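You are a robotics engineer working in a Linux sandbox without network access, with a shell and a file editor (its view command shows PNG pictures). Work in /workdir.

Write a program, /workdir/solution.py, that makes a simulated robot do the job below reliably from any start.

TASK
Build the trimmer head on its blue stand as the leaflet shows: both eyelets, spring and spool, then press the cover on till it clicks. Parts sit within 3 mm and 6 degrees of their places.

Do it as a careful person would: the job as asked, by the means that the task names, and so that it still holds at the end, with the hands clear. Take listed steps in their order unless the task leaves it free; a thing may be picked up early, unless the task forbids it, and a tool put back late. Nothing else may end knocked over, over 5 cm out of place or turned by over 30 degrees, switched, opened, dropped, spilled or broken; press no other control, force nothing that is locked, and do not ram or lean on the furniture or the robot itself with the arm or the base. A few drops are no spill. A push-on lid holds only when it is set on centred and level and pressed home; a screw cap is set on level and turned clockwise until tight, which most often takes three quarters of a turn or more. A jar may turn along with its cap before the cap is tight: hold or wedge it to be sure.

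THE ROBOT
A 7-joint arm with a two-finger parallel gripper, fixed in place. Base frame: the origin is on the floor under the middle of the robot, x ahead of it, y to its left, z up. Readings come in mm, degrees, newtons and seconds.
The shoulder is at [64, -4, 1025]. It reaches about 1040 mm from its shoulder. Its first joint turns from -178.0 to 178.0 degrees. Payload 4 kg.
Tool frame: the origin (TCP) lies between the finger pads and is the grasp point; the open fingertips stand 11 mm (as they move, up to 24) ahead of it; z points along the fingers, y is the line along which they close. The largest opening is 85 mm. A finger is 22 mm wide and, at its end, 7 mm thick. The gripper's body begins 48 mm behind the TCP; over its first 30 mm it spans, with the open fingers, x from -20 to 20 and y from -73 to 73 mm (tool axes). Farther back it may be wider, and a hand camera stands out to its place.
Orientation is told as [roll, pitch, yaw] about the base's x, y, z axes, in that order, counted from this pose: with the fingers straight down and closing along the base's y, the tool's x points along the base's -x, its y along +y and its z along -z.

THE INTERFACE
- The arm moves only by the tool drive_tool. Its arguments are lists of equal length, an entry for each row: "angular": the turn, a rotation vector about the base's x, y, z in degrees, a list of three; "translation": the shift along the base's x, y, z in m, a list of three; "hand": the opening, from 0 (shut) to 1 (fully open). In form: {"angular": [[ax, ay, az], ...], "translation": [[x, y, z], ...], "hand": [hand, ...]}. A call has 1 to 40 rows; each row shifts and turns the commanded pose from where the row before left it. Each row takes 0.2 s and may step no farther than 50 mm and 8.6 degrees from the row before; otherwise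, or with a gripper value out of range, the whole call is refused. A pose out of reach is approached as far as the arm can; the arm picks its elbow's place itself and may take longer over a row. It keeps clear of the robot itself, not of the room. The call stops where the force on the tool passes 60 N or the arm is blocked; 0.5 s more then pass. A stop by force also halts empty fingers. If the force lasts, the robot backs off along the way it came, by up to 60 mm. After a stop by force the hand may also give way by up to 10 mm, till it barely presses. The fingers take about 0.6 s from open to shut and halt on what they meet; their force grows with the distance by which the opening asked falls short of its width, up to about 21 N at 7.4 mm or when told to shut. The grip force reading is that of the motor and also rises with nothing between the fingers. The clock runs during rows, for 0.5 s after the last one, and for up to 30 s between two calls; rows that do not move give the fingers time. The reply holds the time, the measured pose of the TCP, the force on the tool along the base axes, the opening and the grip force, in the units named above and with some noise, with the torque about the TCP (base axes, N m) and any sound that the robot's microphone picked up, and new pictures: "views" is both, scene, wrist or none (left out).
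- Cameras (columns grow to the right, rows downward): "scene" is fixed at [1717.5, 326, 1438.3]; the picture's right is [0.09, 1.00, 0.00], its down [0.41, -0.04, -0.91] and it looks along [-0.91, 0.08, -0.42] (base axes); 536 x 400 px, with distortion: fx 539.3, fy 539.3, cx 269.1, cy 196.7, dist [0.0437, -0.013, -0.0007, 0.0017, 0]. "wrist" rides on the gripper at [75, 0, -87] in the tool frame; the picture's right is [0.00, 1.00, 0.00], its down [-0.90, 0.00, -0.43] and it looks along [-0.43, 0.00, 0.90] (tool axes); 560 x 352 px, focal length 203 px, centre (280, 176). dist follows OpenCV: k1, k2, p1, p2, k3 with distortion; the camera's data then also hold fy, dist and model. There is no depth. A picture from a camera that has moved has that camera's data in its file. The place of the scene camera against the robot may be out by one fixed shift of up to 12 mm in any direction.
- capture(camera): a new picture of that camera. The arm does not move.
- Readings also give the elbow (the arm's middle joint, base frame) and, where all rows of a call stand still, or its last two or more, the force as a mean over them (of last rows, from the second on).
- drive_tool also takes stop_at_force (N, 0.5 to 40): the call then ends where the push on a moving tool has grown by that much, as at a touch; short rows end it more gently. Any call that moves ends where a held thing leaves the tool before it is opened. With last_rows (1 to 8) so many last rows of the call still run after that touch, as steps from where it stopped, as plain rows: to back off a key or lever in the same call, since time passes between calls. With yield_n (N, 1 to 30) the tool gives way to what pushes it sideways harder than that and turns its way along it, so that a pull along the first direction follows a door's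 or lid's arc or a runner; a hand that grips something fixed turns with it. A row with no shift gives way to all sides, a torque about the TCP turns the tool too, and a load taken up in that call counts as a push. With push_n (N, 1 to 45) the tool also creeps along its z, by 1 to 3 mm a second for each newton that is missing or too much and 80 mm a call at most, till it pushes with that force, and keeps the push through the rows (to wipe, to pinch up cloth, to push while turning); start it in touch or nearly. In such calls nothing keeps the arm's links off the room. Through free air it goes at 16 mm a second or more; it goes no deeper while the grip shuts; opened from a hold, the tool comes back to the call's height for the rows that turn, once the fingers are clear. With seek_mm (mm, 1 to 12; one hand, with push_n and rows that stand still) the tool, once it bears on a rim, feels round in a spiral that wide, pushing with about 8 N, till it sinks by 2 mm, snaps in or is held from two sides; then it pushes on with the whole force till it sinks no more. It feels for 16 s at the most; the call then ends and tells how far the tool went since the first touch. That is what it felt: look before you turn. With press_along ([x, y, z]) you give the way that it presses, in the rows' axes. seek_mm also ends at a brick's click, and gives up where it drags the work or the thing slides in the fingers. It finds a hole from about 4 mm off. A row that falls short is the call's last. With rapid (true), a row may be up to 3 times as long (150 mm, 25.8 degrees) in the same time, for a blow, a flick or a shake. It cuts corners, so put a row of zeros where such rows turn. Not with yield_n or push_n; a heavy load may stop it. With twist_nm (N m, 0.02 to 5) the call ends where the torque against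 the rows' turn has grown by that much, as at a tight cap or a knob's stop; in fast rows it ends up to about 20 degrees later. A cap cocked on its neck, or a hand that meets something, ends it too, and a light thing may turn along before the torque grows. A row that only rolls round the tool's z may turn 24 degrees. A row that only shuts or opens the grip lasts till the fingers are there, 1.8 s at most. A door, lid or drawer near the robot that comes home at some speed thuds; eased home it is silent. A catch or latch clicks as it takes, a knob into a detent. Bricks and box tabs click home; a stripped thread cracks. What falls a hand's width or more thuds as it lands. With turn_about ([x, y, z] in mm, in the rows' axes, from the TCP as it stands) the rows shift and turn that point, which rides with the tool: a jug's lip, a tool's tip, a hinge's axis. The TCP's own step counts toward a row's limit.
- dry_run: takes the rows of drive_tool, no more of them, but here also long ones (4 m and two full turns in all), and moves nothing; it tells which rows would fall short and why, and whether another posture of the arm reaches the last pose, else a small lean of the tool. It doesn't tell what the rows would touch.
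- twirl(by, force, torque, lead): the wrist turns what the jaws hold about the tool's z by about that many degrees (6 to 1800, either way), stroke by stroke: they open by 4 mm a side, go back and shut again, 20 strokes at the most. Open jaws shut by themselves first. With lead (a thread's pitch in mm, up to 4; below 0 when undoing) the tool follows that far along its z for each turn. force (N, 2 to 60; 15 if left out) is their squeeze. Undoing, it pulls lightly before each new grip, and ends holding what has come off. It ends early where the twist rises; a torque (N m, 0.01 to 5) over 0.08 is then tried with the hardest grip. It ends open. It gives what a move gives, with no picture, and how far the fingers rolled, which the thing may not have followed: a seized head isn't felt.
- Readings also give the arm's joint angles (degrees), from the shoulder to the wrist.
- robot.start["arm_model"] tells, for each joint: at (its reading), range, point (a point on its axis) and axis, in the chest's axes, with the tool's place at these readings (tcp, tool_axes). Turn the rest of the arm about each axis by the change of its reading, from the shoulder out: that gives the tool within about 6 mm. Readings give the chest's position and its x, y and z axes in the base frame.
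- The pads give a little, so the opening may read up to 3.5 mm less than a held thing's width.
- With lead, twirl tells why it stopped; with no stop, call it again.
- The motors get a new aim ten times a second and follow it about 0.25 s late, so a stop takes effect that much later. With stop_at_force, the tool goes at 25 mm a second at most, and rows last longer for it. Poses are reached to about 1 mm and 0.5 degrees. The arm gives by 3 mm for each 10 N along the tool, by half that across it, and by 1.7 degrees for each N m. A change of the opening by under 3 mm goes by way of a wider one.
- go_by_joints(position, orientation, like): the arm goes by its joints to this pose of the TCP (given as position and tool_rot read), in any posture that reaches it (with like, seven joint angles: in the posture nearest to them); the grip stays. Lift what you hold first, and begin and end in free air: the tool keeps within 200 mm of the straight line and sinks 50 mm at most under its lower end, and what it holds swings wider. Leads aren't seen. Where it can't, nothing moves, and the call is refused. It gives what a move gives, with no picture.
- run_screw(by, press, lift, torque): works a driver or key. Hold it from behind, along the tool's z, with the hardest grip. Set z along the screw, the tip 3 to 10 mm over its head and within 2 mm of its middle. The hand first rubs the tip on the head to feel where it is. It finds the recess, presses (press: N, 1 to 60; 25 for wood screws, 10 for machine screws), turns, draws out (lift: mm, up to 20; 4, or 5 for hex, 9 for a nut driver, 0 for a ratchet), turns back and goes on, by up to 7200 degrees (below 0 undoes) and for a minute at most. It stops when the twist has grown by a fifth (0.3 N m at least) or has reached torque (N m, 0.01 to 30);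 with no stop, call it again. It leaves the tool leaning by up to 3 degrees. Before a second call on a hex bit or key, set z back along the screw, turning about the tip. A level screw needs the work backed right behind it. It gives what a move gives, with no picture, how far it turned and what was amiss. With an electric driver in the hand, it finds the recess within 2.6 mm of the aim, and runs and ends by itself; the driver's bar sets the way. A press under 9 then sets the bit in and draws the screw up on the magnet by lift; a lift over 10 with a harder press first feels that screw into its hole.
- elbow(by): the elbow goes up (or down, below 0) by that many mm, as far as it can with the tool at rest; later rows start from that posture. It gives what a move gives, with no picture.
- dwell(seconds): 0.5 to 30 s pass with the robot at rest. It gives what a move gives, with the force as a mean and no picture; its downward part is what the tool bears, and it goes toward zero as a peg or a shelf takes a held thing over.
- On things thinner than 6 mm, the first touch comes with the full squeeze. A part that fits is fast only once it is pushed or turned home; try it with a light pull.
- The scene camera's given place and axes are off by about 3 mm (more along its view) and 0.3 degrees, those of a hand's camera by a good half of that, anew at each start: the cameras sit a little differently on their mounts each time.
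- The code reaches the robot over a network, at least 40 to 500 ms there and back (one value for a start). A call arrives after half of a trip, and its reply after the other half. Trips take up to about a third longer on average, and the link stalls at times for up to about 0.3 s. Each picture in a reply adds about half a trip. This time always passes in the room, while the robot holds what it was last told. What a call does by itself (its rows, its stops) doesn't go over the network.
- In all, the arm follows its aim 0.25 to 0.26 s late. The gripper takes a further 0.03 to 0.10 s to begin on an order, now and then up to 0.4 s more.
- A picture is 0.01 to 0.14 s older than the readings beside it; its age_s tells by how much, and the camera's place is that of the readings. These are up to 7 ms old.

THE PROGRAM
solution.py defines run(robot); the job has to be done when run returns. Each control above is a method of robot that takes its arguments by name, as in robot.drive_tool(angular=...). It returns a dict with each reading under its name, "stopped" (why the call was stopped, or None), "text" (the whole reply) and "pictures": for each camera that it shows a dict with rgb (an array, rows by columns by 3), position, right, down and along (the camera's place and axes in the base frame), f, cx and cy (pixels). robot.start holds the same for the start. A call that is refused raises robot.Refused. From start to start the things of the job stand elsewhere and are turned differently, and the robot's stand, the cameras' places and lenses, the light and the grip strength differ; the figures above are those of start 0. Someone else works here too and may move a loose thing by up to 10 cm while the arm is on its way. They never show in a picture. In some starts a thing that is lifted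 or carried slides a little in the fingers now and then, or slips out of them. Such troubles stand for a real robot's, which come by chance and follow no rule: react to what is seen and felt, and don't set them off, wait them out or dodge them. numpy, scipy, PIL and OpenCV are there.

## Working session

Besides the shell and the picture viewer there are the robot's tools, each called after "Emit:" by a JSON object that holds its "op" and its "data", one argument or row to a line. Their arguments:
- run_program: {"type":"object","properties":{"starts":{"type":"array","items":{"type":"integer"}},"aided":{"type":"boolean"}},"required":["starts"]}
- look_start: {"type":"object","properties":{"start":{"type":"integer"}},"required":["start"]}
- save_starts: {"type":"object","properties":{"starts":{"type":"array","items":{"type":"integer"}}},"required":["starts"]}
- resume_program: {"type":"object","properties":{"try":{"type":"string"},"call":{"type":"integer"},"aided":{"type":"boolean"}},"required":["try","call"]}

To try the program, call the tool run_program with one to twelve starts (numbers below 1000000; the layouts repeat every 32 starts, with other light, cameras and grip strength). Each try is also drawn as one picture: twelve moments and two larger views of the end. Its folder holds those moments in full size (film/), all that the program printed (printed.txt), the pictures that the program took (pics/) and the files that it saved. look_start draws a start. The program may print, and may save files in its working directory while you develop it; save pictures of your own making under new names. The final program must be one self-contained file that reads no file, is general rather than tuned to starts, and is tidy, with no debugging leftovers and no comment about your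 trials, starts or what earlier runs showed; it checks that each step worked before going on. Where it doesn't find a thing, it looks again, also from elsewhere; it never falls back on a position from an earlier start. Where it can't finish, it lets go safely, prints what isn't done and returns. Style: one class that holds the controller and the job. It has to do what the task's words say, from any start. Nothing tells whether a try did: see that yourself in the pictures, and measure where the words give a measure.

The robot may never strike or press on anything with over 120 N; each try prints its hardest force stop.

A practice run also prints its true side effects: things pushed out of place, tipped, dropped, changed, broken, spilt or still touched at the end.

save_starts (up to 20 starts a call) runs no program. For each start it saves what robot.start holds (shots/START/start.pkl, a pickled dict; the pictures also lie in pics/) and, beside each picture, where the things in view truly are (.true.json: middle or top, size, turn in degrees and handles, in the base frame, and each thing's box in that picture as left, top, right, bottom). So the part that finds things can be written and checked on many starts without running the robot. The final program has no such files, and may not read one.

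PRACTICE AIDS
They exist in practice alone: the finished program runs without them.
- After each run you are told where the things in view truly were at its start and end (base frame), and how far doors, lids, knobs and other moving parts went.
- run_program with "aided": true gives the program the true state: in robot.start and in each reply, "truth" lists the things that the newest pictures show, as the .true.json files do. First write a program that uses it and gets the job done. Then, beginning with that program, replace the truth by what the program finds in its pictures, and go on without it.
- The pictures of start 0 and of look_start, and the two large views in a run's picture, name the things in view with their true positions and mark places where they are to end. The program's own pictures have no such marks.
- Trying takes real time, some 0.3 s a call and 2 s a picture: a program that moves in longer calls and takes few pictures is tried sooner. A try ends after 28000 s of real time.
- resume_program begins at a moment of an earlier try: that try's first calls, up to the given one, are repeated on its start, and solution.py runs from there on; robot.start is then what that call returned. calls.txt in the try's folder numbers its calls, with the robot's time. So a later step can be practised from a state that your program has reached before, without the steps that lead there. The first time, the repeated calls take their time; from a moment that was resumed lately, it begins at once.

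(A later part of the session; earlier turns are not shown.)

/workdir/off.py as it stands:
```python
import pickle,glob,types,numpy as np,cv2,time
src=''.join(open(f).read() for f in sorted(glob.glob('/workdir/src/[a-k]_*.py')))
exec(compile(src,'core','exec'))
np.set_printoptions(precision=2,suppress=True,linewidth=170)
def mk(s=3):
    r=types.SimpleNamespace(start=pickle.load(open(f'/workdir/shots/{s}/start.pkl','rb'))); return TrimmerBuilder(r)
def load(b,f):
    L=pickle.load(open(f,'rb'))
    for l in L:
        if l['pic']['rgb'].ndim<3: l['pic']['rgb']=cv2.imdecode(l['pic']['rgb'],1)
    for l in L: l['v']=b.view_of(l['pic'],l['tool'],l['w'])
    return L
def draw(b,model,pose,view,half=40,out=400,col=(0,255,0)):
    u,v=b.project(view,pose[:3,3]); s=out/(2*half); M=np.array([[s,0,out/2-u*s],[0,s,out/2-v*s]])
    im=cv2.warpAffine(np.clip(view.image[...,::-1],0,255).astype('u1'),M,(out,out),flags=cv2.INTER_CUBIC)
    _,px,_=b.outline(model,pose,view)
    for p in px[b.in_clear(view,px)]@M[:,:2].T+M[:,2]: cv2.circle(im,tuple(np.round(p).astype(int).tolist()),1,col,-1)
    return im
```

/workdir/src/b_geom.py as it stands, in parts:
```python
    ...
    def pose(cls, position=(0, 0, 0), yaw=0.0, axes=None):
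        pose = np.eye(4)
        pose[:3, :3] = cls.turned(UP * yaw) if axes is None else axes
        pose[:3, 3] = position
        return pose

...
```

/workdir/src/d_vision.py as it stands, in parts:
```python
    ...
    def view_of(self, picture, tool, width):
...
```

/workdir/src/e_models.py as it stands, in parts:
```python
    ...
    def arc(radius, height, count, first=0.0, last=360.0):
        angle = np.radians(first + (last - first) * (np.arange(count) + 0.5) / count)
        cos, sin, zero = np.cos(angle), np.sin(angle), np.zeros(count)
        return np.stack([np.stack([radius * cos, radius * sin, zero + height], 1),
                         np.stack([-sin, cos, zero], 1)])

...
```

Emit:
{"op": "run_program", "data": {
  "starts": [1,2,4,6,8,9],
  "aided": true
}}

```text
start 1: the program ran to its end; ended at 1225 s after 615 calls; force stops 0; side effects: none; picture: runs/026_start1/film.png
truly, at the start (base frame, mm): trimmer head stand middle [370.0, 366.0, 846.0], turned 34.0 degrees; line eyelet middle [530.0, 100.0, 809.0], turned -83.0 degrees; line eyelet middle [622.0, 70.0, 813.0], turned 40.0 degrees; feed spring middle [424.0, 215.0, 811.0], turned 103.0 degrees; line spool middle [530.0, 225.0, 835.0], turned -35.0 degrees; head cover middle [735.0, 159.0, 822.0], turned 107.0 degrees; blue head parts tray middle [604.0, 202.0, 810.0], turned -45.0 degrees; filing kit lid middle [657.0, 441.0, 826.0], turned to -0.0 degrees (shut 0.0, open 120.0); filing kit pack middle [657.0, 441.0, 808.0], turned -47.0 degrees; file handle middle [643.0, 486.0, 814.0], turned -48.0 degrees
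truly, at the end (base frame, mm): trimmer head stand middle [370.0, 366.0, 846.0], turned 34.0 degrees; line eyelet middle [327.0, 336.0, 873.0], turned 34.0 degrees; line eyelet middle [413.0, 394.0, 873.0], turned -146.0 degrees; feed spring middle [371.0, 365.0, 856.0], turned 121.0 degrees; line spool middle [434.0, 284.0, 836.0], turned 91.0 degrees; head cover middle [735.0, 158.0, 822.0], turned 108.0 degrees; spark plug middle [833.0, 301.0, 807.0], turned 35.0 degrees; chain box middle [954.0, 333.0, 808.0], turned -49.0 degrees; spark plug middle [863.0, 264.0, 807.0], turned 51.0 degrees; flange nut middle [767.0, 273.0, 804.0], turned -45.0 degrees; flange nut middle [792.0, 234.0, 804.0], turned -25.0 degrees; right guide roller middle [728.0, 401.0, 809.0], turned to -36000.0 degrees (shut -36000.0, open 36000.0); air filter middle [905.0, 198.0, 809.0], turned -35.0 degrees; roller guide middle [719.0, 411.0, 808.0], turned -47.0 degrees; grease gun plunger middle [1028.0, 455.0, 813.0], slid to -0.0 (shut 0.0, open 13.0); left guide roller middle [709.0, 421.0, 809.0], turned to -36000.0 degrees (shut -36000.0, open 36000.0)
truly, parts that move: filing kit lid turns from 0 (shut) to 120 (open) degrees: -0 at the start, -0 to -0 on the way, -0 at the end; left guide roller turns from -36000 (shut) to 36000 (open) degrees: -36000 at the start, -36000 to -36000 on the way, -36000 at the end; right guide roller turns from -36000 (shut) to 36000 (open) degrees: -36000 at the start, -36000 to -36000 on the way, -36000 at the end; grease gun plunger slides from 0 (shut) to 13 (open) mm: -0 at the start, -0 to -0 on the way, -0 at the end
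GAVE UP
Setback: the spool slipped out of the fingers. Setback: the spool is not in sight. Setback: the spool is not in sight. Setback: the spool is not in sight. Setback: the spool is not in sight. Setback: the spool is not in sight. Setback: the spool is not in sight. Setback: the spool is not in sight. done 3 calls 615 pics 179 real 1834 j3 44 F 10

start 2: the program ran to its end; ended at 876 s after 466 calls; force stops 0; side effects: none; picture: runs/026_start2/film.png
truly, at the start (base frame, mm): trimmer head stand middle [454.0, 398.0, 846.0], turned -139.0 degrees; line eyelet middle [520.0, 481.0, 809.0], turned 75.0 degrees; line eyelet middle [728.0, 293.0, 809.0], turned -66.0 degrees; feed spring middle [630.0, 201.0, 815.0], turned 71.0 degrees; line spool middle [612.0, 290.0, 835.0], turned -47.0 degrees; head cover middle [720.0, 170.0, 824.0], turned -47.0 degrees; trimmer head leaflet middle [245.0, 668.0, 933.0], turned -47.0 degrees; blue head parts tray middle [649.0, 214.0, 810.0], turned -47.0 degrees
truly, at the end (base frame, mm): trimmer head stand middle [454.0, 398.0, 846.0], turned -139.0 degrees; line eyelet middle [493.0, 432.0, 873.0], turned 40.0 degrees; line spool middle [453.0, 398.0, 881.0], turned 46.0 degrees; head cover middle [454.0, 398.0, 885.0], turned 41.0 degrees; filing kit lid middle [728.0, 441.0, 826.0], turned to -0.0 degrees (shut 0.0, open 120.0); file handle middle [714.0, 486.0, 814.0], turned -47.0 degrees; filing kit pack middle [728.0, 442.0, 808.0], turned -47.0 degrees; blue head parts tray middle [649.0, 214.0, 810.0], turned -47.0 degrees; round file middle [765.0, 466.0, 812.0], turned 133.0 degrees; depth gauge middle [767.0, 393.0, 805.0], turned -45.0 degrees; round file middle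 [771.0, 471.0, 812.0], turned 133.0 degrees; flat file middle [780.0, 472.0, 817.0], turned -47.0 degrees; left guide roller middle [780.0, 421.0, 809.0], turned to -36000.0 degrees (shut -36000.0, open 36000.0); roller guide middle [790.0, 411.0, 808.0], turned -47.0 degrees; right guide roller middle [799.0, 401.0, 809.0], turned to -36000.0 degrees (shut -36000.0, open 36000.0); flange nut middle [838.0, 273.0, 804.0], turned -45.0 degrees
truly, parts that move: filing kit lid turns from 0 (shut) to 120 (open) degrees: -0 at the start, -0 to -0 on the way, -0 at the end; left guide roller turns from -36000 (shut) to 36000 (open) degrees: -36000 at the start, -36000 to -36000 on the way, -36000 at the end; right guide roller turns from -36000 (shut) to 36000 (open) degrees: -36000 at the start, -36000 to -36000 on the way, -36000 at the end
Setback: the spool slipped out of the fingers. Setback: the spool is not in sight. Setback: the cover slipped out of the fingers. Setback: the housing is not in sight. done 5 calls 464 pics 110 real 1286 j3 51 F 4

start 4: the program ran to its end; ended at 585 s after 307 calls; force stops 0; side effects: none; picture: runs/026_start4/film.png
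truly, at the start (base frame, mm): trimmer head stand middle [479.0, 294.0, 846.0], turned 63.0 degrees; line eyelet middle [636.0, 270.0, 809.0], turned 89.0 degrees; line eyelet middle [650.0, 55.0, 813.0], turned -18.0 degrees; feed spring middle [543.0, 202.0, 811.0], turned 65.0 degrees; line spool middle [693.0, 169.0, 835.0], turned 82.0 degrees; head cover middle [835.0, -12.0, 821.0], turned 93.0 degrees; trimmer head leaflet middle [248.0, 566.0, 933.0], turned -37.0 degrees; file handle middle [749.0, 380.0, 814.0], turned -48.0 degrees; filing kit lid middle [763.0, 335.0, 826.0], turned to -0.0 degrees (shut 0.0, open 120.0); filing kit pack middle [764.0, 335.0, 808.0], turned -47.0 degrees; tuning screwdriver middle [425.0, 680.0, 803.0], turned -50.0 degrees; round file middle [800.0, 359.0, 812.0], turned 133.0 degrees
truly, at the end (base frame, mm): trimmer head stand middle [479.0, 294.0, 846.0], turned 63.0 degrees; line eyelet middle [503.0, 341.0, 873.0], turned 63.0 degrees; line eyelet middle [455.0, 249.0, 873.0], turned -117.0 degrees; line spool middle [479.0, 294.0, 881.0], turned 102.0 degrees; head cover middle [479.0, 294.0, 885.0], turned 63.0 degrees; trimmer head leaflet middle [248.0, 566.0, 933.0], turned -37.0 degrees; file handle middle [749.0, 380.0, 814.0], turned -48.0 degrees; filing kit lid middle [763.0, 335.0, 826.0], turned to -0.0 degrees (shut 0.0, open 120.0); filing kit pack middle [764.0, 335.0, 808.0], turned -47.0 degrees; tuning screwdriver middle [425.0, 680.0, 803.0], turned -50.0 degrees; round file middle [800.0, 359.0, 812.0], turned 133.0 degrees; round file middle [806.0, 365.0, 812.0], turned 133.0 degrees; flat file middle [816.0, 365.0, 817.0], turned -47.0 degrees; depth gauge middle [802.0, 287.0, 805.0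], turned -45.0 degrees; left guide roller middle [815.0, 315.0, 809.0], turned to -36000.0 degrees (shut -36000.0, open 36000.0); roller guide middle [825.0, 305.0, 808.0], turned -47.0 degrees
truly, parts that move: filing kit lid turns from 0 (shut) to 120 (open) degrees: -0 at the start, -0 to -0 on the way, -0 at the end; left guide roller turns from -36000 (shut) to 36000 (open) degrees: -36000 at the start, -36000 to -36000 on the way, -36000 at the end; right guide roller turns from -36000 (shut) to 36000 (open) degrees: -36000 at the start, -36000 to -36000 on the way, -36000 at the end
Setback: the spool slipped out of the fingers. Setback: the cover slipped out of the fingers. done 5 calls 307 pics 72 real 845 j3 64 F 3

start 6: the program ran to its end; ended at 1426 s after 619 calls; force stops 0; side effects: none; picture: runs/026_start6/film.png
truly, at the start (base frame, mm): trimmer head stand middle [378.0, 296.0, 846.0], turned 2.0 degrees; line eyelet middle [457.0, 421.0, 809.0], turned -81.0 degrees; line eyelet middle [495.0, 348.0, 809.0], turned -105.0 degrees; feed spring middle [571.0, 13.0, 811.0], turned 84.0 degrees; line spool middle [563.0, 206.0, 835.0], turned -45.0 degrees; head cover middle [725.0, 110.0, 821.0], turned 106.0 degrees; trimmer head leaflet middle [175.0, 558.0, 933.0], turned -44.0 degrees
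truly, at the end (base frame, mm): trimmer head stand middle [378.0, 296.0, 846.0], turned 2.0 degrees; line eyelet middle [430.0, 298.0, 873.0], turned 2.0 degrees; line eyelet middle [327.0, 294.0, 873.0], turned 2.0 degrees; feed spring middle [381.0, 296.0, 856.0], turned 84.0 degrees; line spool middle [652.0, 198.0, 843.0], turned -12.0 degrees; head cover middle [725.0, 110.0, 821.0], turned 106.0 degrees; air filter middle [905.0, 128.0, 809.0], turned -35.0 degrees; air filter middle [955.0, 64.0, 809.0], turned -51.0 degrees; spark plug middle [863.0, 193.0, 807.0], turned 51.0 degrees; chain box middle [1039.0, 149.0, 808.0], turned -40.0 degrees; chain box middle [954.0, 262.0, 808.0], turned -49.0 degrees; spark plug middle [833.0, 230.0, 807.0], turned 35.0 degrees; flange nut middle [792.0, 163.0, 804.0], turned -25.0 degrees; flange nut middle [767.0, 202.0, 804.0], turned -45.0 degrees; felling wedge middle [1032.0, -14.0, 812.0], turned 41.0 degrees; grease gun middle [1081.0, 308.0, 813.0], turned -145.0 degrees
truly, parts that move: filing kit lid turns from 0 (shut) to 120 (open) degrees: -0 at the start, -0 to -0 on the way, -0 at the end; left guide roller turns from -36000 (shut) to 36000 (open) degrees: -36000 at the start, -36000 to -36000 on the way, -36000 at the end; right guide roller turns from -36000 (shut) to 36000 (open) degrees: -36000 at the start, -36000 to -36000 on the way, -36000 at the end; grease gun plunger slides from 0 (shut) to 13 (open) mm: -0 at the start, -0 to -0 on the way, -0 at the end; stump vice spindle slides from 0 (shut) to 12 (open) mm: 0 at the start, 0 to 0 on the way, 0 at the end; stump vice thumb screw turns from -3600 (shut) to 0 (open) degrees: -0 at the start, -0 to -0 on the way, -0 at the end
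GAVE UP
Setback: the spool slipped out of the fingers. Setback: the spool is not in sight. Setback: the spool is not in sight. Setback: the spool is not in sight. Setback: the spool is not in sight. Setback: the spool is not in sight. Setback: the spool is not in sight. Setback: the spool is not in sight. done 3 calls 615 pics 177 real 2039 j3 47 F 4

start 8: the program ran to its end; ended at 1148 s after 551 calls; force stops 0; side effects: none; picture: runs/026_start8/film.png
truly, at the start (base frame, mm): trimmer head stand middle [440.0, 422.0, 846.0], turned 135.0 degrees; line eyelet middle [646.0, 199.0, 813.0], turned 118.0 degrees; line eyelet middle [342.0, 378.0, 809.0], turned -115.0 degrees; feed spring middle [615.0, 73.0, 815.0], turned -23.0 degrees; line spool middle [578.0, 228.0, 835.0], turned -39.0 degrees; head cover middle [749.0, -10.0, 818.0], turned -52.0 degrees; trimmer head leaflet middle [170.0, 612.0, 933.0], turned -48.0 degrees; blue head parts tray middle [627.0, 158.0, 810.0], turned -39.0 degrees; filing kit lid middle [693.0, 406.0, 826.0], turned to -0.0 degrees (shut 0.0, open 120.0); file handle middle [678.0, 450.0, 814.0], turned -48.0 degrees
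truly, at the end (base frame, mm): trimmer head stand middle [440.0, 422.0, 846.0], turned 135.0 degrees; line eyelet middle [477.0, 386.0, 873.0], turned 135.0 degrees; line eyelet middle [404.0, 459.0, 873.0], turned -45.0 degrees; feed spring middle [442.0, 424.0, 856.0], turned 76.0 degrees; line spool middle [508.0, 299.0, 831.0], turned 70.0 degrees; head cover middle [749.0, -10.0, 818.0], turned -52.0 degrees; blue head parts tray middle [627.0, 158.0, 810.0], turned -39.0 degrees; filing kit lid middle [693.0, 406.0, 826.0], turned to -0.0 degrees (shut 0.0, open 120.0); filing kit pack middle [693.0, 406.0, 808.0], turned -48.0 degrees; file handle middle [678.0, 450.0, 814.0], turned -48.0 degrees; depth gauge middle [732.0, 357.0, 805.0], turned -45.0 degrees; left guide roller middle [745.0, 386.0, 809.0], turned to -36000.0 degrees (shut -36000.0, open 36000.0); round file middle [729.0, 430.0, 812.0], turned 133.0 degrees; roller guide middle [754.0, 375.0, 808.0], turned -48.0 degrees; right guide roller middle [764.0, 365.0, 809.0], turned to -36000.0 degrees (shut -36000.0, open 36000.0); flat file middle [745.0, 436.0, 817.0], turned -48.0 degrees
truly, parts that move: filing kit lid turns from 0 (shut) to 120 (open) degrees: -0 at the start, -0 to -0 on the way, -0 at the end; left guide roller turns from -36000 (shut) to 36000 (open) degrees: -36000 at the start, -36000 to -36000 on the way, -36000 at the end; right guide roller turns from -36000 (shut) to 36000 (open) degrees: -36000 at the start, -36000 to -36000 on the way, -36000 at the end
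GAVE UP
Setback: the spring is no longer where it was. Setback: the spool slipped out of the fingers. Setback: the fingers did not close on the spool. Setback: the fingers did not close on the spool. Setback: the fingers did not close on the spool. Setback: the fingers did not close on the spool. Setback: the fingers did not close on the spool. Setback: the fingers did not close on the spool. done 3 calls 548 pics 130 real 1624 j3 48 F 2

start 9: the program ran to its end; ended at 817 s after 416 calls; force stops 0; side effects: none; picture: runs/026_start9/film.png
truly, at the start (base frame, mm): trimmer head stand middle [469.0, 419.0, 846.0], turned 7.0 degrees; line eyelet middle [502.0, 216.0, 809.0], turned -69.0 degrees; line eyelet middle [564.0, 226.0, 813.0], turned 77.0 degrees; feed spring middle [706.0, 85.0, 815.0], turned 166.0 degrees; line spool middle [620.0, 285.0, 835.0], turned 56.0 degrees; head cover middle [825.0, 131.0, 821.0], turned 44.0 degrees; trimmer head leaflet middle [200.0, 693.0, 933.0], turned -52.0 degrees
truly, at the end (base frame, mm): trimmer head stand middle [468.0, 419.0, 846.0], turned 8.0 degrees; line eyelet middle [519.0, 426.0, 873.0], turned 7.0 degrees; line spool middle [469.0, 419.0, 881.0], turned 75.0 degrees; head cover middle [468.0, 419.0, 885.0], turned 9.0 degrees; file handle middle [714.0, 486.0, 814.0], turned -48.0 degrees; trimmer head leaflet middle [200.0, 693.0, 933.0], turned -52.0 degrees; filing kit lid middle [728.0, 441.0, 826.0], turned to -0.0 degrees (shut 0.0, open 120.0); filing kit pack middle [728.0, 442.0, 808.0], turned -47.0 degrees; tuning screwdriver middle [390.0, 786.0, 803.0], turned -50.0 degrees; round file middle [765.0, 465.0, 812.0], turned 133.0 degrees; round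 file middle [770.0, 471.0, 812.0], turned 133.0 degrees; flat file middle [780.0, 472.0, 817.0], turned -47.0 degrees; depth gauge middle [767.0, 393.0, 805.0], turned -45.0 degrees; left guide roller middle [780.0, 421.0, 809.0], turned to -36000.0 degrees (shut -36000.0, open 36000.0); roller guide middle [789.0, 411.0, 808.0], turned -47.0 degrees; right guide roller middle [799.0, 401.0, 809.0], turned to -36000.0 degrees (shut -36000.0, open 36000.0)
truly, parts that move: filing kit lid turns from 0 (shut) to 120 (open) degrees: -0 at the start, -0 to -0 on the way, -0 at the end; left guide roller turns from -36000 (shut) to 36000 (open) degrees: -36000 at the start, -36000 to -36000 on the way, -36000 at the end; right guide roller turns from -36000 (shut) to 36000 (open) degrees: -36000 at the start, -36000 to -36000 on the way, -36000 at the end
Setback: the spool slipped out of the fingers. Setback: the cover slipped out of the fingers. Setback: the arm was stopped on its way. While putting the part down, the arm was stopped on its way. done 5 calls 416 pics 93 real 1266 j3 55 F 12
```

```bash
cd /workdir; for s in 1 6 8; do echo == $s; sed -n '/DROP/,$p' runs/026_start$s/trace.txt | cut -c1-170 | head -32; done
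```

```text
== 1
  #38 c213 DROP spool 40.0
Setback: the spool slipped out of the fingers.
  #38 c215 survey
  #44 c228 survey cover sup 0.78 [735.1 156.1 837.1] y0.0 t0.0 ERR [ 0.1 -2.9 -2.9] yaw 73.0 tilt8
  #44 c228 survey spool sup 0.02 [401.  338.2 923.5] y0.0 t0.0 ERR [-25.   57.2  60. ] yaw -84.0 tilt127
  #44 c228 placed spool [977.1 239.1 871. ] y0.0 t0.0 ERR [551.1 -41.9   7.5] yaw -84.0 tilt127
  #44 c228 survey housing sup 0.67 [370.8 364.7 882. ] y34.0 t0.0 ERR [ 0.8 -1.3 -0. ] yaw -0.0 tilt0
   #46 c235 inspect housing sup 0.82 [370.8 364.7 882. ] y34.1 t0.0 ERR [ 0.8 -1.3 -0. ] yaw 0.1 tilt0
 #46 c235 seated spool False 0.11 
   #48 c241 inspect spool sup 0.29 [996.7 253.2 883.1] y-6.1 t35.2 ERR [557.8 -39.8  25.2] yaw 89.9 tilt127
   #50 c247 inspect lying_spool sup 0.33 [427.4 282.5 845.2] y-26.6 t25.9 ERR [-6.6 -0.5  9.2] yaw 62.4 tilt149
 #50 c247 overturned False
  #52 c253 inspect spool sup 0.24 [1002.6  249.2  870.2] y-5.6 t31.2 ERR [555.9 -44.2   8.1] yaw 83.4 tilt154
  #52 c253 look_round
  #58 c272 inspect spool sup 0.34 [929.  352.6 839. ] y-0.5 t36.4 ERR [494.6  50.5 -21.6] yaw 88.5 tilt154
  #60 c278 inspect spool sup 0.40 [945.8 335.  881.3] y-5.7 t34.8 ERR [499.4  38.8  20.2] yaw 83.3 tilt154
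Setback: the spool is not in sight.
  #60 c278 survey
  #66 c291 survey cover sup 0.76 [735.1 156.1 837.1] y0.0 t0.0 ERR [ 0.1 -1.9 -2.9] yaw 72.0 tilt8
  #66 c291 survey spool sup 0.15 [977.1 239.1 871. ] y0.0 t0.0 ERR [543.1 -44.9   4.5] yaw 89.0 tilt154
  #66 c291 placed spool [978.1 251.1 863. ] y0.0 t0.0 ERR [544.1 -32.9  -3.5] yaw 89.0 tilt154
  #66 c291 survey housing sup 0.69 [370.8 364.7 882. ] y34.1 t0.0 ERR [ 0.8 -1.3 -0. ] yaw 0.1 tilt0
 #66 c291 seated spool False 0.11 
   #68 c298 inspect spool sup 0.32 [1005.1  250.4  869.4] y-4.6 t32.5 ERR [559.8 -45.5   7.7] yaw 84.4 tilt154
 #68 c298 overturned False
  #70 c304 inspect spool sup 0.31 [1005.1  250.3  869.4] y-4.3 t31.9 ERR [560.2 -45.6   7.5] yaw 84.7 tilt154
  #70 c304 look_round
  #76 c322 inspect spool sup 0.36 [411.  289.7 886.3] y2.1 t25.3 ERR [-11.    0.7  22.7] yaw -88.9 tilt154
  #78 c328 inspect spool sup 0.31 [920.8 349.8 839.4] y4.6 t32.0 ERR [494.6  51.6 -22.5] yaw -86.4 tilt154
Setback: the spool is not in sight.
  #78 c328 survey
  #84 c341 survey cover sup 0.75 [735.1 156.1 837.1] y0.0 t0.0 ERR [ 0.1 -1.9 -2.9] yaw 72.0 tilt8
== 6
  #38 c210 DROP spool 40.0
Setback: the spool slipped out of the fingers.
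  #38 c212 survey
  #44 c225 survey cover sup 0.77 [726.1 108.1 842.7] y0.0 t0.0 ERR [ 1.1 -1.9  3.7] yaw 74.0 tilt6
  #44 c225 survey spool sup 0.00 [415.  276.9 923.5] y0.0 t0.0 ERR [-100.   115.9   56. ] yaw 49.0 tilt128
  #44 c225 placed spool [986.1 152.1 867. ] y0.0 t0.0 ERR [471.1  -8.9  -0.5] yaw 49.0 tilt128
  #44 c225 survey housing sup 0.70 [379.1 295.3 882. ] y1.8 t0.0 ERR [ 1.1 -0.7  0. ] yaw -0.2 tilt0
   #46 c234 inspect housing sup 0.85 [379.  295.4 882. ] y2.0 t0.0 ERR [ 1.  -0.6  0. ] yaw 0.0 tilt0
 #46 c234 seated spool False 0.20 
   #48 c240 inspect spool sup 0.31 [1004.6  173.3  879.7] y-5.6 t34.3 ERR [477.2   0.4  17.5] yaw 43.4 tilt128
   #50 c247 inspect lying_spool sup 0.40 [502.6 154.5 833.3] y45.1 t23.3 ERR [-13.4 -12.5  -5.7] yaw -62.9 tilt139
 #50 c247 overturned False
  #52 c253 inspect spool sup 0.29 [1004.   173.6  878.8] y-5.1 t33.2 ERR [451.3 -20.3  16.2] yaw 8.9 tilt128
  #52 c253 look_round
  #58 c272 inspect spool sup 0.35 [923. 274. 834.] y1.6 t18.7 ERR [387.4  83.8 -31.9] yaw 15.6 tilt128
  #60 c278 inspect spool sup 0.17 [495.1 161.8 857. ] y-0.8 t15.2 ERR [-42.1 -13.1  -9.5] yaw 13.2 tilt128
  #62 c284 inspect spool sup 0.32 [946.8 262.2 835.2] y-0.1 t27.7 ERR [391.7  79.3 -28.8] yaw 13.9 tilt128
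Setback: the spool is not in sight.
  #62 c284 survey
  #68 c297 survey cover sup 0.80 [726.1 108.1 842.7] y0.0 t0.0 ERR [ 1.1 -1.9  3.7] yaw 74.0 tilt6
  #68 c297 survey spool sup 0.04 [986.1 152.1 867. ] y0.0 t0.0 ERR [445.1 -29.9  -0.5] yaw 14.0 tilt128
  #68 c297 placed spool [993.1 131.1 867. ] y0.0 t0.0 ERR [452.1 -50.9  -0.5] yaw 14.0 tilt128
  #68 c297 survey housing sup 0.71 [379.  295.4 882. ] y2.0 t0.0 ERR [ 1.  -0.6  0. ] yaw 0.0 tilt0
 #68 c297 seated spool False 0.20 
   #70 c304 inspect spool sup 0.34 [1019.9  143.4  860.3] y-5.1 t32.7 ERR [467.1 -50.1  -2.4] yaw 8.9 tilt128
   #72 c311 inspect lying_spool sup 0.40 [546.7 190.3 844.2] y-120.1 t8.4 ERR [ 0.7 27.3  5.2] yaw 30.9 tilt150
 #72 c311 overturned False
  #74 c317 inspect spool sup 0.28 [995.3 137.7 870.3] y-3.8 t32.3 ERR [479.8 -39.3   7.5] yaw -6.8 tilt128
  #74 c317 look_round
  #80 c336 inspect spool sup 0.31 [942.1 260.6 837.1] y-0.0 t13.9 ERR [403.8  78.9 -29.5] yaw -3.0 tilt128
  #82 c342 inspect spool sup 0.12 [  49.4 -785.2  883.2] y-2.6 t24.3 ERR [-472.7 -958.3   18.3] yaw -5.6 tilt128
Setback: the spool is not in sight.
== 8
  #51 c244 DROP spool 20.0
Setback: the spool slipped out of the fingers.
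  #51 c246 survey
  #57 c259 survey cover sup 0.81 [750.   -6.  833.3] y0.0 t0.0 ERR [ 1.   4.  -2.7] yaw 52.0 tilt0
  #57 c259 survey spool sup 0.18 [453.9 405.1 923.5] y0.0 t0.0 ERR [-54.1 106.1  62. ] yaw -70.0 tilt180
  #57 c259 placed spool [508. 303. 867.] y0.0 t0.0 ERR [0.  4.  5.5] yaw -70.0 tilt180
  #57 c259 survey housing sup 0.66 [440.8 422.4 882. ] y-44.8 t0.0 ERR [0.8 0.4 0. ] yaw 0.2 tilt0
   #59 c267 inspect housing sup 0.83 [440.8 422.5 882. ] y-44.9 t0.0 ERR [0.8 0.5 0. ] yaw 0.1 tilt0
 #59 c267 seated spool False 0.11 
   #61 c273 inspect spool sup 0.60 [508.6 300.  890.8] y-0.0 t0.8 ERR [ 0.5  0.6 29.3] yaw -70.0 tilt180
  #61 c273 is_overturned spool sup 0.60 [508.6 300.  890.8] y-0.0 t0.8 ERR [ 0.5  0.6 29.3] yaw -70.0 tilt180
   #63 c281 inspect lying_spool sup 0.44 [503.3 295.5 842.1] y-144.7 t26.7 ERR [-4.7 -3.5 11.1] yaw -34.7 tilt180
 #63 c281 overturned False
  #65 c287 inspect spool sup 0.60 [508.1 299.6 891.5] y0.0 t1.1 ERR [ 0.7  0.7 30. ] yaw -70.0 tilt180
  #65 c287 take spool slant 0 turn -150 d23 True [508.1 299.6 891.5] y0.0 t1.1 ERR [ 0.7  0.7 30. ] yaw -70.0 tilt180
  #66 c292 last spool 0.59 [508.1 299.6 891.5]
Setback: the fingers did not close on the spool.
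  #66 c303 survey
  #72 c316 survey cover sup 0.82 [750.   -6.  833.3] y0.0 t0.0 ERR [ 1.   4.  -2.7] yaw 52.0 tilt0
  #72 c316 survey spool sup 0.58 [508.6 299.8 891.4] y0.0 t0.4 ERR [ 0.8  0.7 29.9] yaw -70.0 tilt180
  #72 c316 survey housing sup 0.62 [440.8 422.5 882. ] y-44.9 t0.0 ERR [0.8 0.5 0. ] yaw 0.1 tilt0
 #72 c316 seated spool False 0.11 
   #74 c322 inspect spool sup 0.61 [508.7 299.8 891.2] y0.0 t0.5 ERR [ 0.7  0.6 29.7] yaw -70.0 tilt180
  #74 c322 is_overturned spool sup 0.61 [508.7 299.8 891.2] y0.0 t0.5 ERR [ 0.7  0.6 29.7] yaw -70.0 tilt180
 #74 c322 overturned False
  #76 c328 inspect spool sup 0.60 [508.7 299.5 891.1] y0.0 t0.1 ERR [ 0.7  0.5 29.6] yaw -70.0 tilt180
  #76 c328 take spool slant 0 turn -150 d23 True [508.7 299.5 891.1] y0.0 t0.1 ERR [ 0.7  0.5 29.6] yaw -70.0 tilt180
  #77 c333 last spool 0.60 [508.7 299.5 891.1]
Setback: the fingers did not close on the spool.
  #77 c341 survey
  #83 c354 survey cover sup 0.82 [750.   -6.  833.3] y0.0 t0.0 ERR [ 1.   4.  -2.7] yaw 52.0 tilt0
  #83 c354 survey spool sup 0.62 [508.6 299.7 891.3] y0.0 t0.2 ERR [ 0.6  0.6 29.8] yaw -70.0 tilt180
```

```bash
cd /workdir && cat > t.py <<'E'
from off import *
ims=[]
for s,I in((1,(49,50,75,76)),(6,(49,50,71,72)),(8,(60,61,62,63))):
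    b=mk(s); L=pickle.load(open(f'runs/026_start{s}/log.pkl','rb'))
    print(s,[(i,round(l['t']),[int(x) for x in t['centre']],int(t['yaw']),t['tilt']) for i,l in enumerate(L) for t in l['truth'] if 'spool' in t['name'] and i>38][::(4 if s!=8 else 30)])
    row=[]
    for i in I:
        l=L[i]; l['pic']['rgb']=cv2.imdecode(l['pic']['rgb'],1); v=b.view_of(l['pic'],l['tool'],l['w']); b.camera_fix=l['fix']
        c=np.array([t for t in l['truth'] if 'spool' in t['name']][0]['centre']); d=np.linalg.norm(v.camera[:3,3]-c)
        row.append(draw(b,lambda e:b.arc(1,0,3),b.pose(c),v,half=203*80/d,out=300))
    ims.append(np.hstack(row))
cv2.imwrite('v/a.png',np.vstack(ims))
E
python t.py
```

```text
1 [(39, 355, [426, 281, 833], 84, 127), (43, 370, [426, 281, 833], 84, 127), (47, 398, [426, 281, 833], 84, 127), (51, 436, [434, 284, 836], 91, 154), (55, 452, [434, 284, 836], 91, 154), (59, 473, [434, 284, 836], 91, 154), (63, 493, [434, 284, 836], 91, 154), (67, 517, [434, 284, 836], 91, 154), (71, 564, [434, 284, 836], 91, 154), (75, 580, [434, 284, 836], 91, 154), (79, 607, [434, 284, 836], 91, 154), (83, 620, [434, 284, 836], 91, 154), (87, 674, [434, 284, 836], 91, 154), (91, 690, [434, 284, 836], 91, 154), (95, 711, [434, 284, 836], 91, 154), (99, 740, [434, 284, 836], 91, 154), (103, 753, [434, 284, 836], 91, 154), (107, 791, [434, 284, 836], 91, 154), (111, 808, [434, 284, 836], 91, 154), (115, 830, [434, 284, 836], 91, 154), (119, 849, [434, 284, 836], 91, 154), (123, 873, [434, 284, 836], 91, 154), (127, 913, [434, 284, 836], 91, 154), (131, 929, [434, 284, 836], 91, 154), (135, 957, [434, 284, 836], 91, 154), (139, 978, [434, 284, 836], 91, 154), (143, 1002, [434, 284, 836], 91, 154), (147, 1048, [434, 284, 836], 91, 154), (151, 1063, [434, 284, 836], 91, 154), (155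, 1087, [434, 284, 836], 91, 154), (159, 1114, [434, 284, 836], 91, 154), (163, 1127, [434, 284, 836], 91, 154), (167, 1170, [434, 284, 836], 91, 154), (171, 1186, [434, 284, 836], 91, 154), (175, 1208, [434, 284, 836], 91, 154)]
6 [(39, 379, [515, 161, 837], -49, 128), (43, 392, [515, 161, 837], -49, 128), (47, 421, [515, 161, 837], -49, 128), (51, 469, [541, 182, 837], 166, 128), (55, 486, [541, 182, 837], 166, 128), (59, 512, [541, 182, 837], 166, 128), (63, 543, [541, 182, 837], 166, 128), (67, 558, [541, 182, 837], 166, 128), (71, 612, [541, 182, 837], 166, 128), (75, 640, [531, 182, 837], -177, 128), (79, 658, [531, 182, 837], -177, 128), (83, 696, [531, 182, 837], -177, 128), (87, 710, [531, 182, 837], -177, 128), (91, 754, [531, 182, 837], -177, 128), (95, 785, [509, 179, 837], -179, 128), (99, 802, [509, 179, 837], -179, 128), (103, 894, [509, 179, 837], -179, 128), (107, 908, [509, 179, 837], -179, 128), (111, 952, [509, 179, 837], -179, 128), (115, 980, [509, 179, 837], -179, 128), (119, 997, [509, 179, 837], -179, 128), (123, 1028, [509, 179, 837], -179, 128), (127, 1043, [509, 179, 837], -179, 128), (131, 1092, [509, 179, 837], -179, 128), (135, 1123, [556, 177, 837], -154, 128), (139, 1140, [556, 177, 837], -154, 128), (143, 1166, [556, 177, 837], -154, 128), (147, 1197, [556, 177, 837], -154, 128), (151, 1235, [550, 181, 837], -165, 128), (155, 1287, [550, 181, 837], -165, 128), (159, 1300, [550, 181, 837], -165, 128), (163, 1341, [550, 181, 837], -165, 128), (167, 1372, [652, 198, 843], -12, 11), (171, 1391, [652, 198, 843], -12, 11), (175, 1419, [652, 198, 843], -12, 11)]
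8 [(39, 344, [578, 228, 835], -39, 0), (69, 641, [508, 299, 831], 70, 180), (99, 879, [508, 299, 831], 70, 180), (129, 1135, [508, 299, 831], 70, 180)]
```

View /workdir/v/a.png

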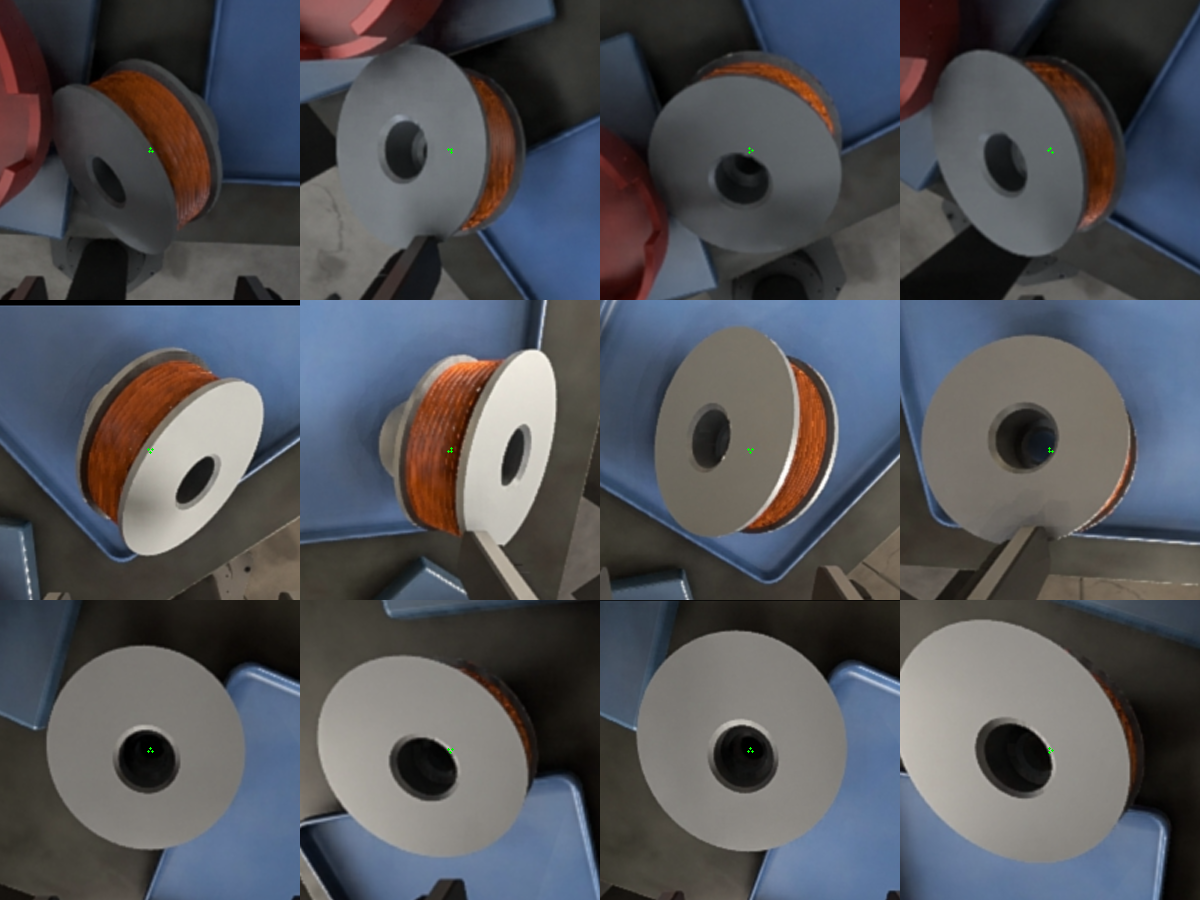

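```bash
cd /workdir && for s in 2 4 9; do echo == $s; sed -n '/DROP/,$p' runs/026_start$s/trace.txt | grep -E "DROP|Setback|turn|lying|upturned|stop|LOST|OFF|take|While|set_down" | cut -c1-230 | head -24; done
```

```text
== 2
  #38 c204 DROP spool 20.0
Setback: the spool slipped out of the fingers.
   #50 c240 inspect lying_spool sup 0.41 [641.6 293.2 844.9] y141.8 t10.4 ERR [ 9.6 18.2  0.9] yaw 60.8 tilt104
 #50 c240 overturned False
Setback: the spool is not in sight.
  #66 c285 is_overturned spool sup 0.75 [737.8 281.1 869. ] y-1.6 t14.9 ERR [-0.9 -0.3 -1.5] yaw -32.6 tilt15
 #66 c285 overturned False
  #68 c291 take spool slant 24 turn -150 d23 True [737.2 279.7 869.1] y-2.2 t13.4 ERR [-1.2 -0.8 -1.6] yaw -33.2 tilt15
  #70 c314 stop [446.5 391.2 912.3] F [0.0, -0.4, 0.7] w 43.5 stopped in row 22: the force on the tool changed by as much as was asked; the commanded pose now lies on the row's line, as far along as the tool got
   #78 c343 take cover slant 0 turn -135 d14 True [718.9 169.3 842. ] y-47.0 t0.2 ERR [-1.1  0.2  0. ] yaw -0.0 tilt0
   #79 c359 DROP cover 0.0
Setback: the cover slipped out of the fingers.
Setback: the housing is not in sight.
   #99 c414 is_overturned cover sup 0.91 [452.1 398.1 904.3] y-0.0 t0.1 ERR [-0.9  0.1  0.3] yaw -41.0 tilt0
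  #99 c414 overturned False
   #105 c434 take cover slant 0 turn -165 d14 True [452.2 398.2 904.4] y41.0 t0.2 ERR [-0.8  0.2  0.4] yaw -0.0 tilt0
   #107 c453 stop [453.  397.4 910.9] F [0.0, -1.6, -0.8] w 56.1 heard: snap | stopped in row 16: the force on the tool changed by as much as was asked; the commanded pose now lies on the row's line, as far along as the tool 
  #107 c454 stop [453.  397.4 910.9] F [0.4, -0.8, -0.3] w 56.1 stopped in row 5: the force on the tool changed by as much as was asked; the commanded pose now lies on the row's line, as far along as the tool got
  #107 c455 stop [453.  397.4 910.9] F [0.8, -0.7, -0.5] w 56.1 stopped in row 4: the force on the tool changed by as much as was asked; the commanded pose now lies on the row's line, as far along as the tool got
== 4
  #38 c187 DROP spool 0.0
Setback: the spool slipped out of the fingers.
   #52 c229 take cover slant 16 turn -75 d14 True [836.2 -12.3 838.9] y-86.8 t5.0 ERR [ 0.4  1.  -0.1] yaw 0.2 tilt5
   #53 c241 DROP cover 0.0
Setback: the cover slipped out of the fingers.
   #61 c262 is_overturned cover sup 0.85 [478.8 295.6 904.5] y-0.0 t0.1 ERR [-0.2  0.6  0.5] yaw -62.0 tilt0
  #61 c262 overturned False
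   #67 c282 take cover slant 0 turn 165 d14 True [479.  295.4 904.6] y62.0 t0.1 ERR [-0.   0.4  0.6] yaw -0.0 tilt0
   #69 c296 stop [478.9 294.4 910.8] F [0.6, 1.7, -1.4] w 56.0 heard: snap | stopped in row 16: the force on the tool changed by as much as was asked; the commanded pose now lies on the row's line, as far along as the tool 
  #69 c297 stop [478.8 294.4 910.8] F [0.3, -0.9, 0.2] w 56.0 stopped in row 6: the force on the tool changed by as much as was asked; the commanded pose now lies on the row's line, as far along as the tool got
  #69 c298 stop [478.8 294.4 910.8] F [0.6, 0.6, 0.6] w 56.0 stopped in row 2: the force on the tool changed by as much as was asked; the commanded pose now lies on the row's line, as far along as the tool got
== 9
  #39 c207 DROP spool 0.0
Setback: the spool slipped out of the fingers.
   #53 c247 take cover slant 16 turn 165 d14 True [826.5 129.3 839.9] y45.5 t3.7 ERR [ 0.5 -1.1  1. ] yaw 1.5 tilt4
   #54 c258 DROP cover 70.0
Setback: the cover slipped out of the fingers.
   #64 c290 is_overturned cover sup 0.91 [564.2 398.2 837.1] y-0.0 t1.5 ERR [ 0.8 -1.1  0.1] yaw 35.0 tilt1
  #64 c290 overturned False
   #70 c310 take cover slant 0 turn -135 d14 True [564.2 397.7 837.2] y-36.5 t1.1 ERR [ 0.9 -1.4  0.2] yaw -1.5 tilt1
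   #71 c322 stop [569.3 399.4 911.1] F [2.1, 1.1, -1.5] w 55.9 stopped in row 2: the force on the tool changed by as much as was asked; the commanded pose now lies on the row's line, as far along as the tool got
Setback: the arm was stopped on its way.
  #71 c322 set_down
  #71 c323 stop [568.2 397.1 909.2] F [0.9, 0.7, -1.4] w 55.9 stopped in row 1: the force on the tool changed by as much as was asked; the commanded pose now lies on the row's line, as far along as the tool got
While putting the part down, the arm was stopped on its way.
 #71 c324 stop [567.3 397.9 867.3] F [0.1, 0.8, 0.5] w 55.9 stopped in row 24: the force on the tool changed by as much as was asked; the commanded pose now lies on the row's line, as far along as the tool got
   #81 c356 is_overturned cover sup 0.91 [577.6 392.4 836.7] y0.0 t3.8 ERR [ 0.5 -1.1 -0.2] yaw 37.0 tilt4
  #81 c356 overturned False
   #87 c378 take cover slant 0 turn -135 d14 True [577.7 392.1 837.1] y-40.5 t4.0 ERR [ 0.6 -1.2  0.1] yaw -3.5 tilt4
   #89 c397 stop [468.7 419.2 922.7] F [-0.3, -0.4, 0.4] w 56.9 stopped in row 12: the force on the tool changed by as much as was asked; the commanded pose now lies on the row's line, as far along as the tool got
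   #89 c398 stop [469.3 419.3 922.4] F [0.8, 0.5, -0.3] w 56.5 stopped in row 6: the force on the tool changed by as much as was asked; the commanded pose now lies on the row's line, as far along as the tool got
   #90 c404 stop [468.1 419.2 921.6] F [-0.9, 0.7, 1.0] w 56.5 stopped in row 6: the force on the tool changed by as much as was asked; the commanded pose now lies on the row's line, as far along as the tool got
   #90 c405 stop [468.6 419.5 910.6] F [0.4, 0.3, 0.0] w 56.5 heard: snap | stopped in row 10: the force on the tool changed by as much as was asked; the commanded pose now lies on the row's line, as far along as the tool 
  #90 c406 stop [468.6 419.5 910.6] F [0.8, 0.9, -0.9] w 56.5 stopped in row 6: the force on the tool changed by as much as was asked; the commanded pose now lies on the row's line, as far along as the tool got
  #90 c407 stop [468.6 419.5 910.6] F [1.6, 2.5, -0.7] w 56.5 stopped in row 2: the force on the tool changed by as much as was asked; the commanded pose now lies on the row's line, as far along as the tool got
```

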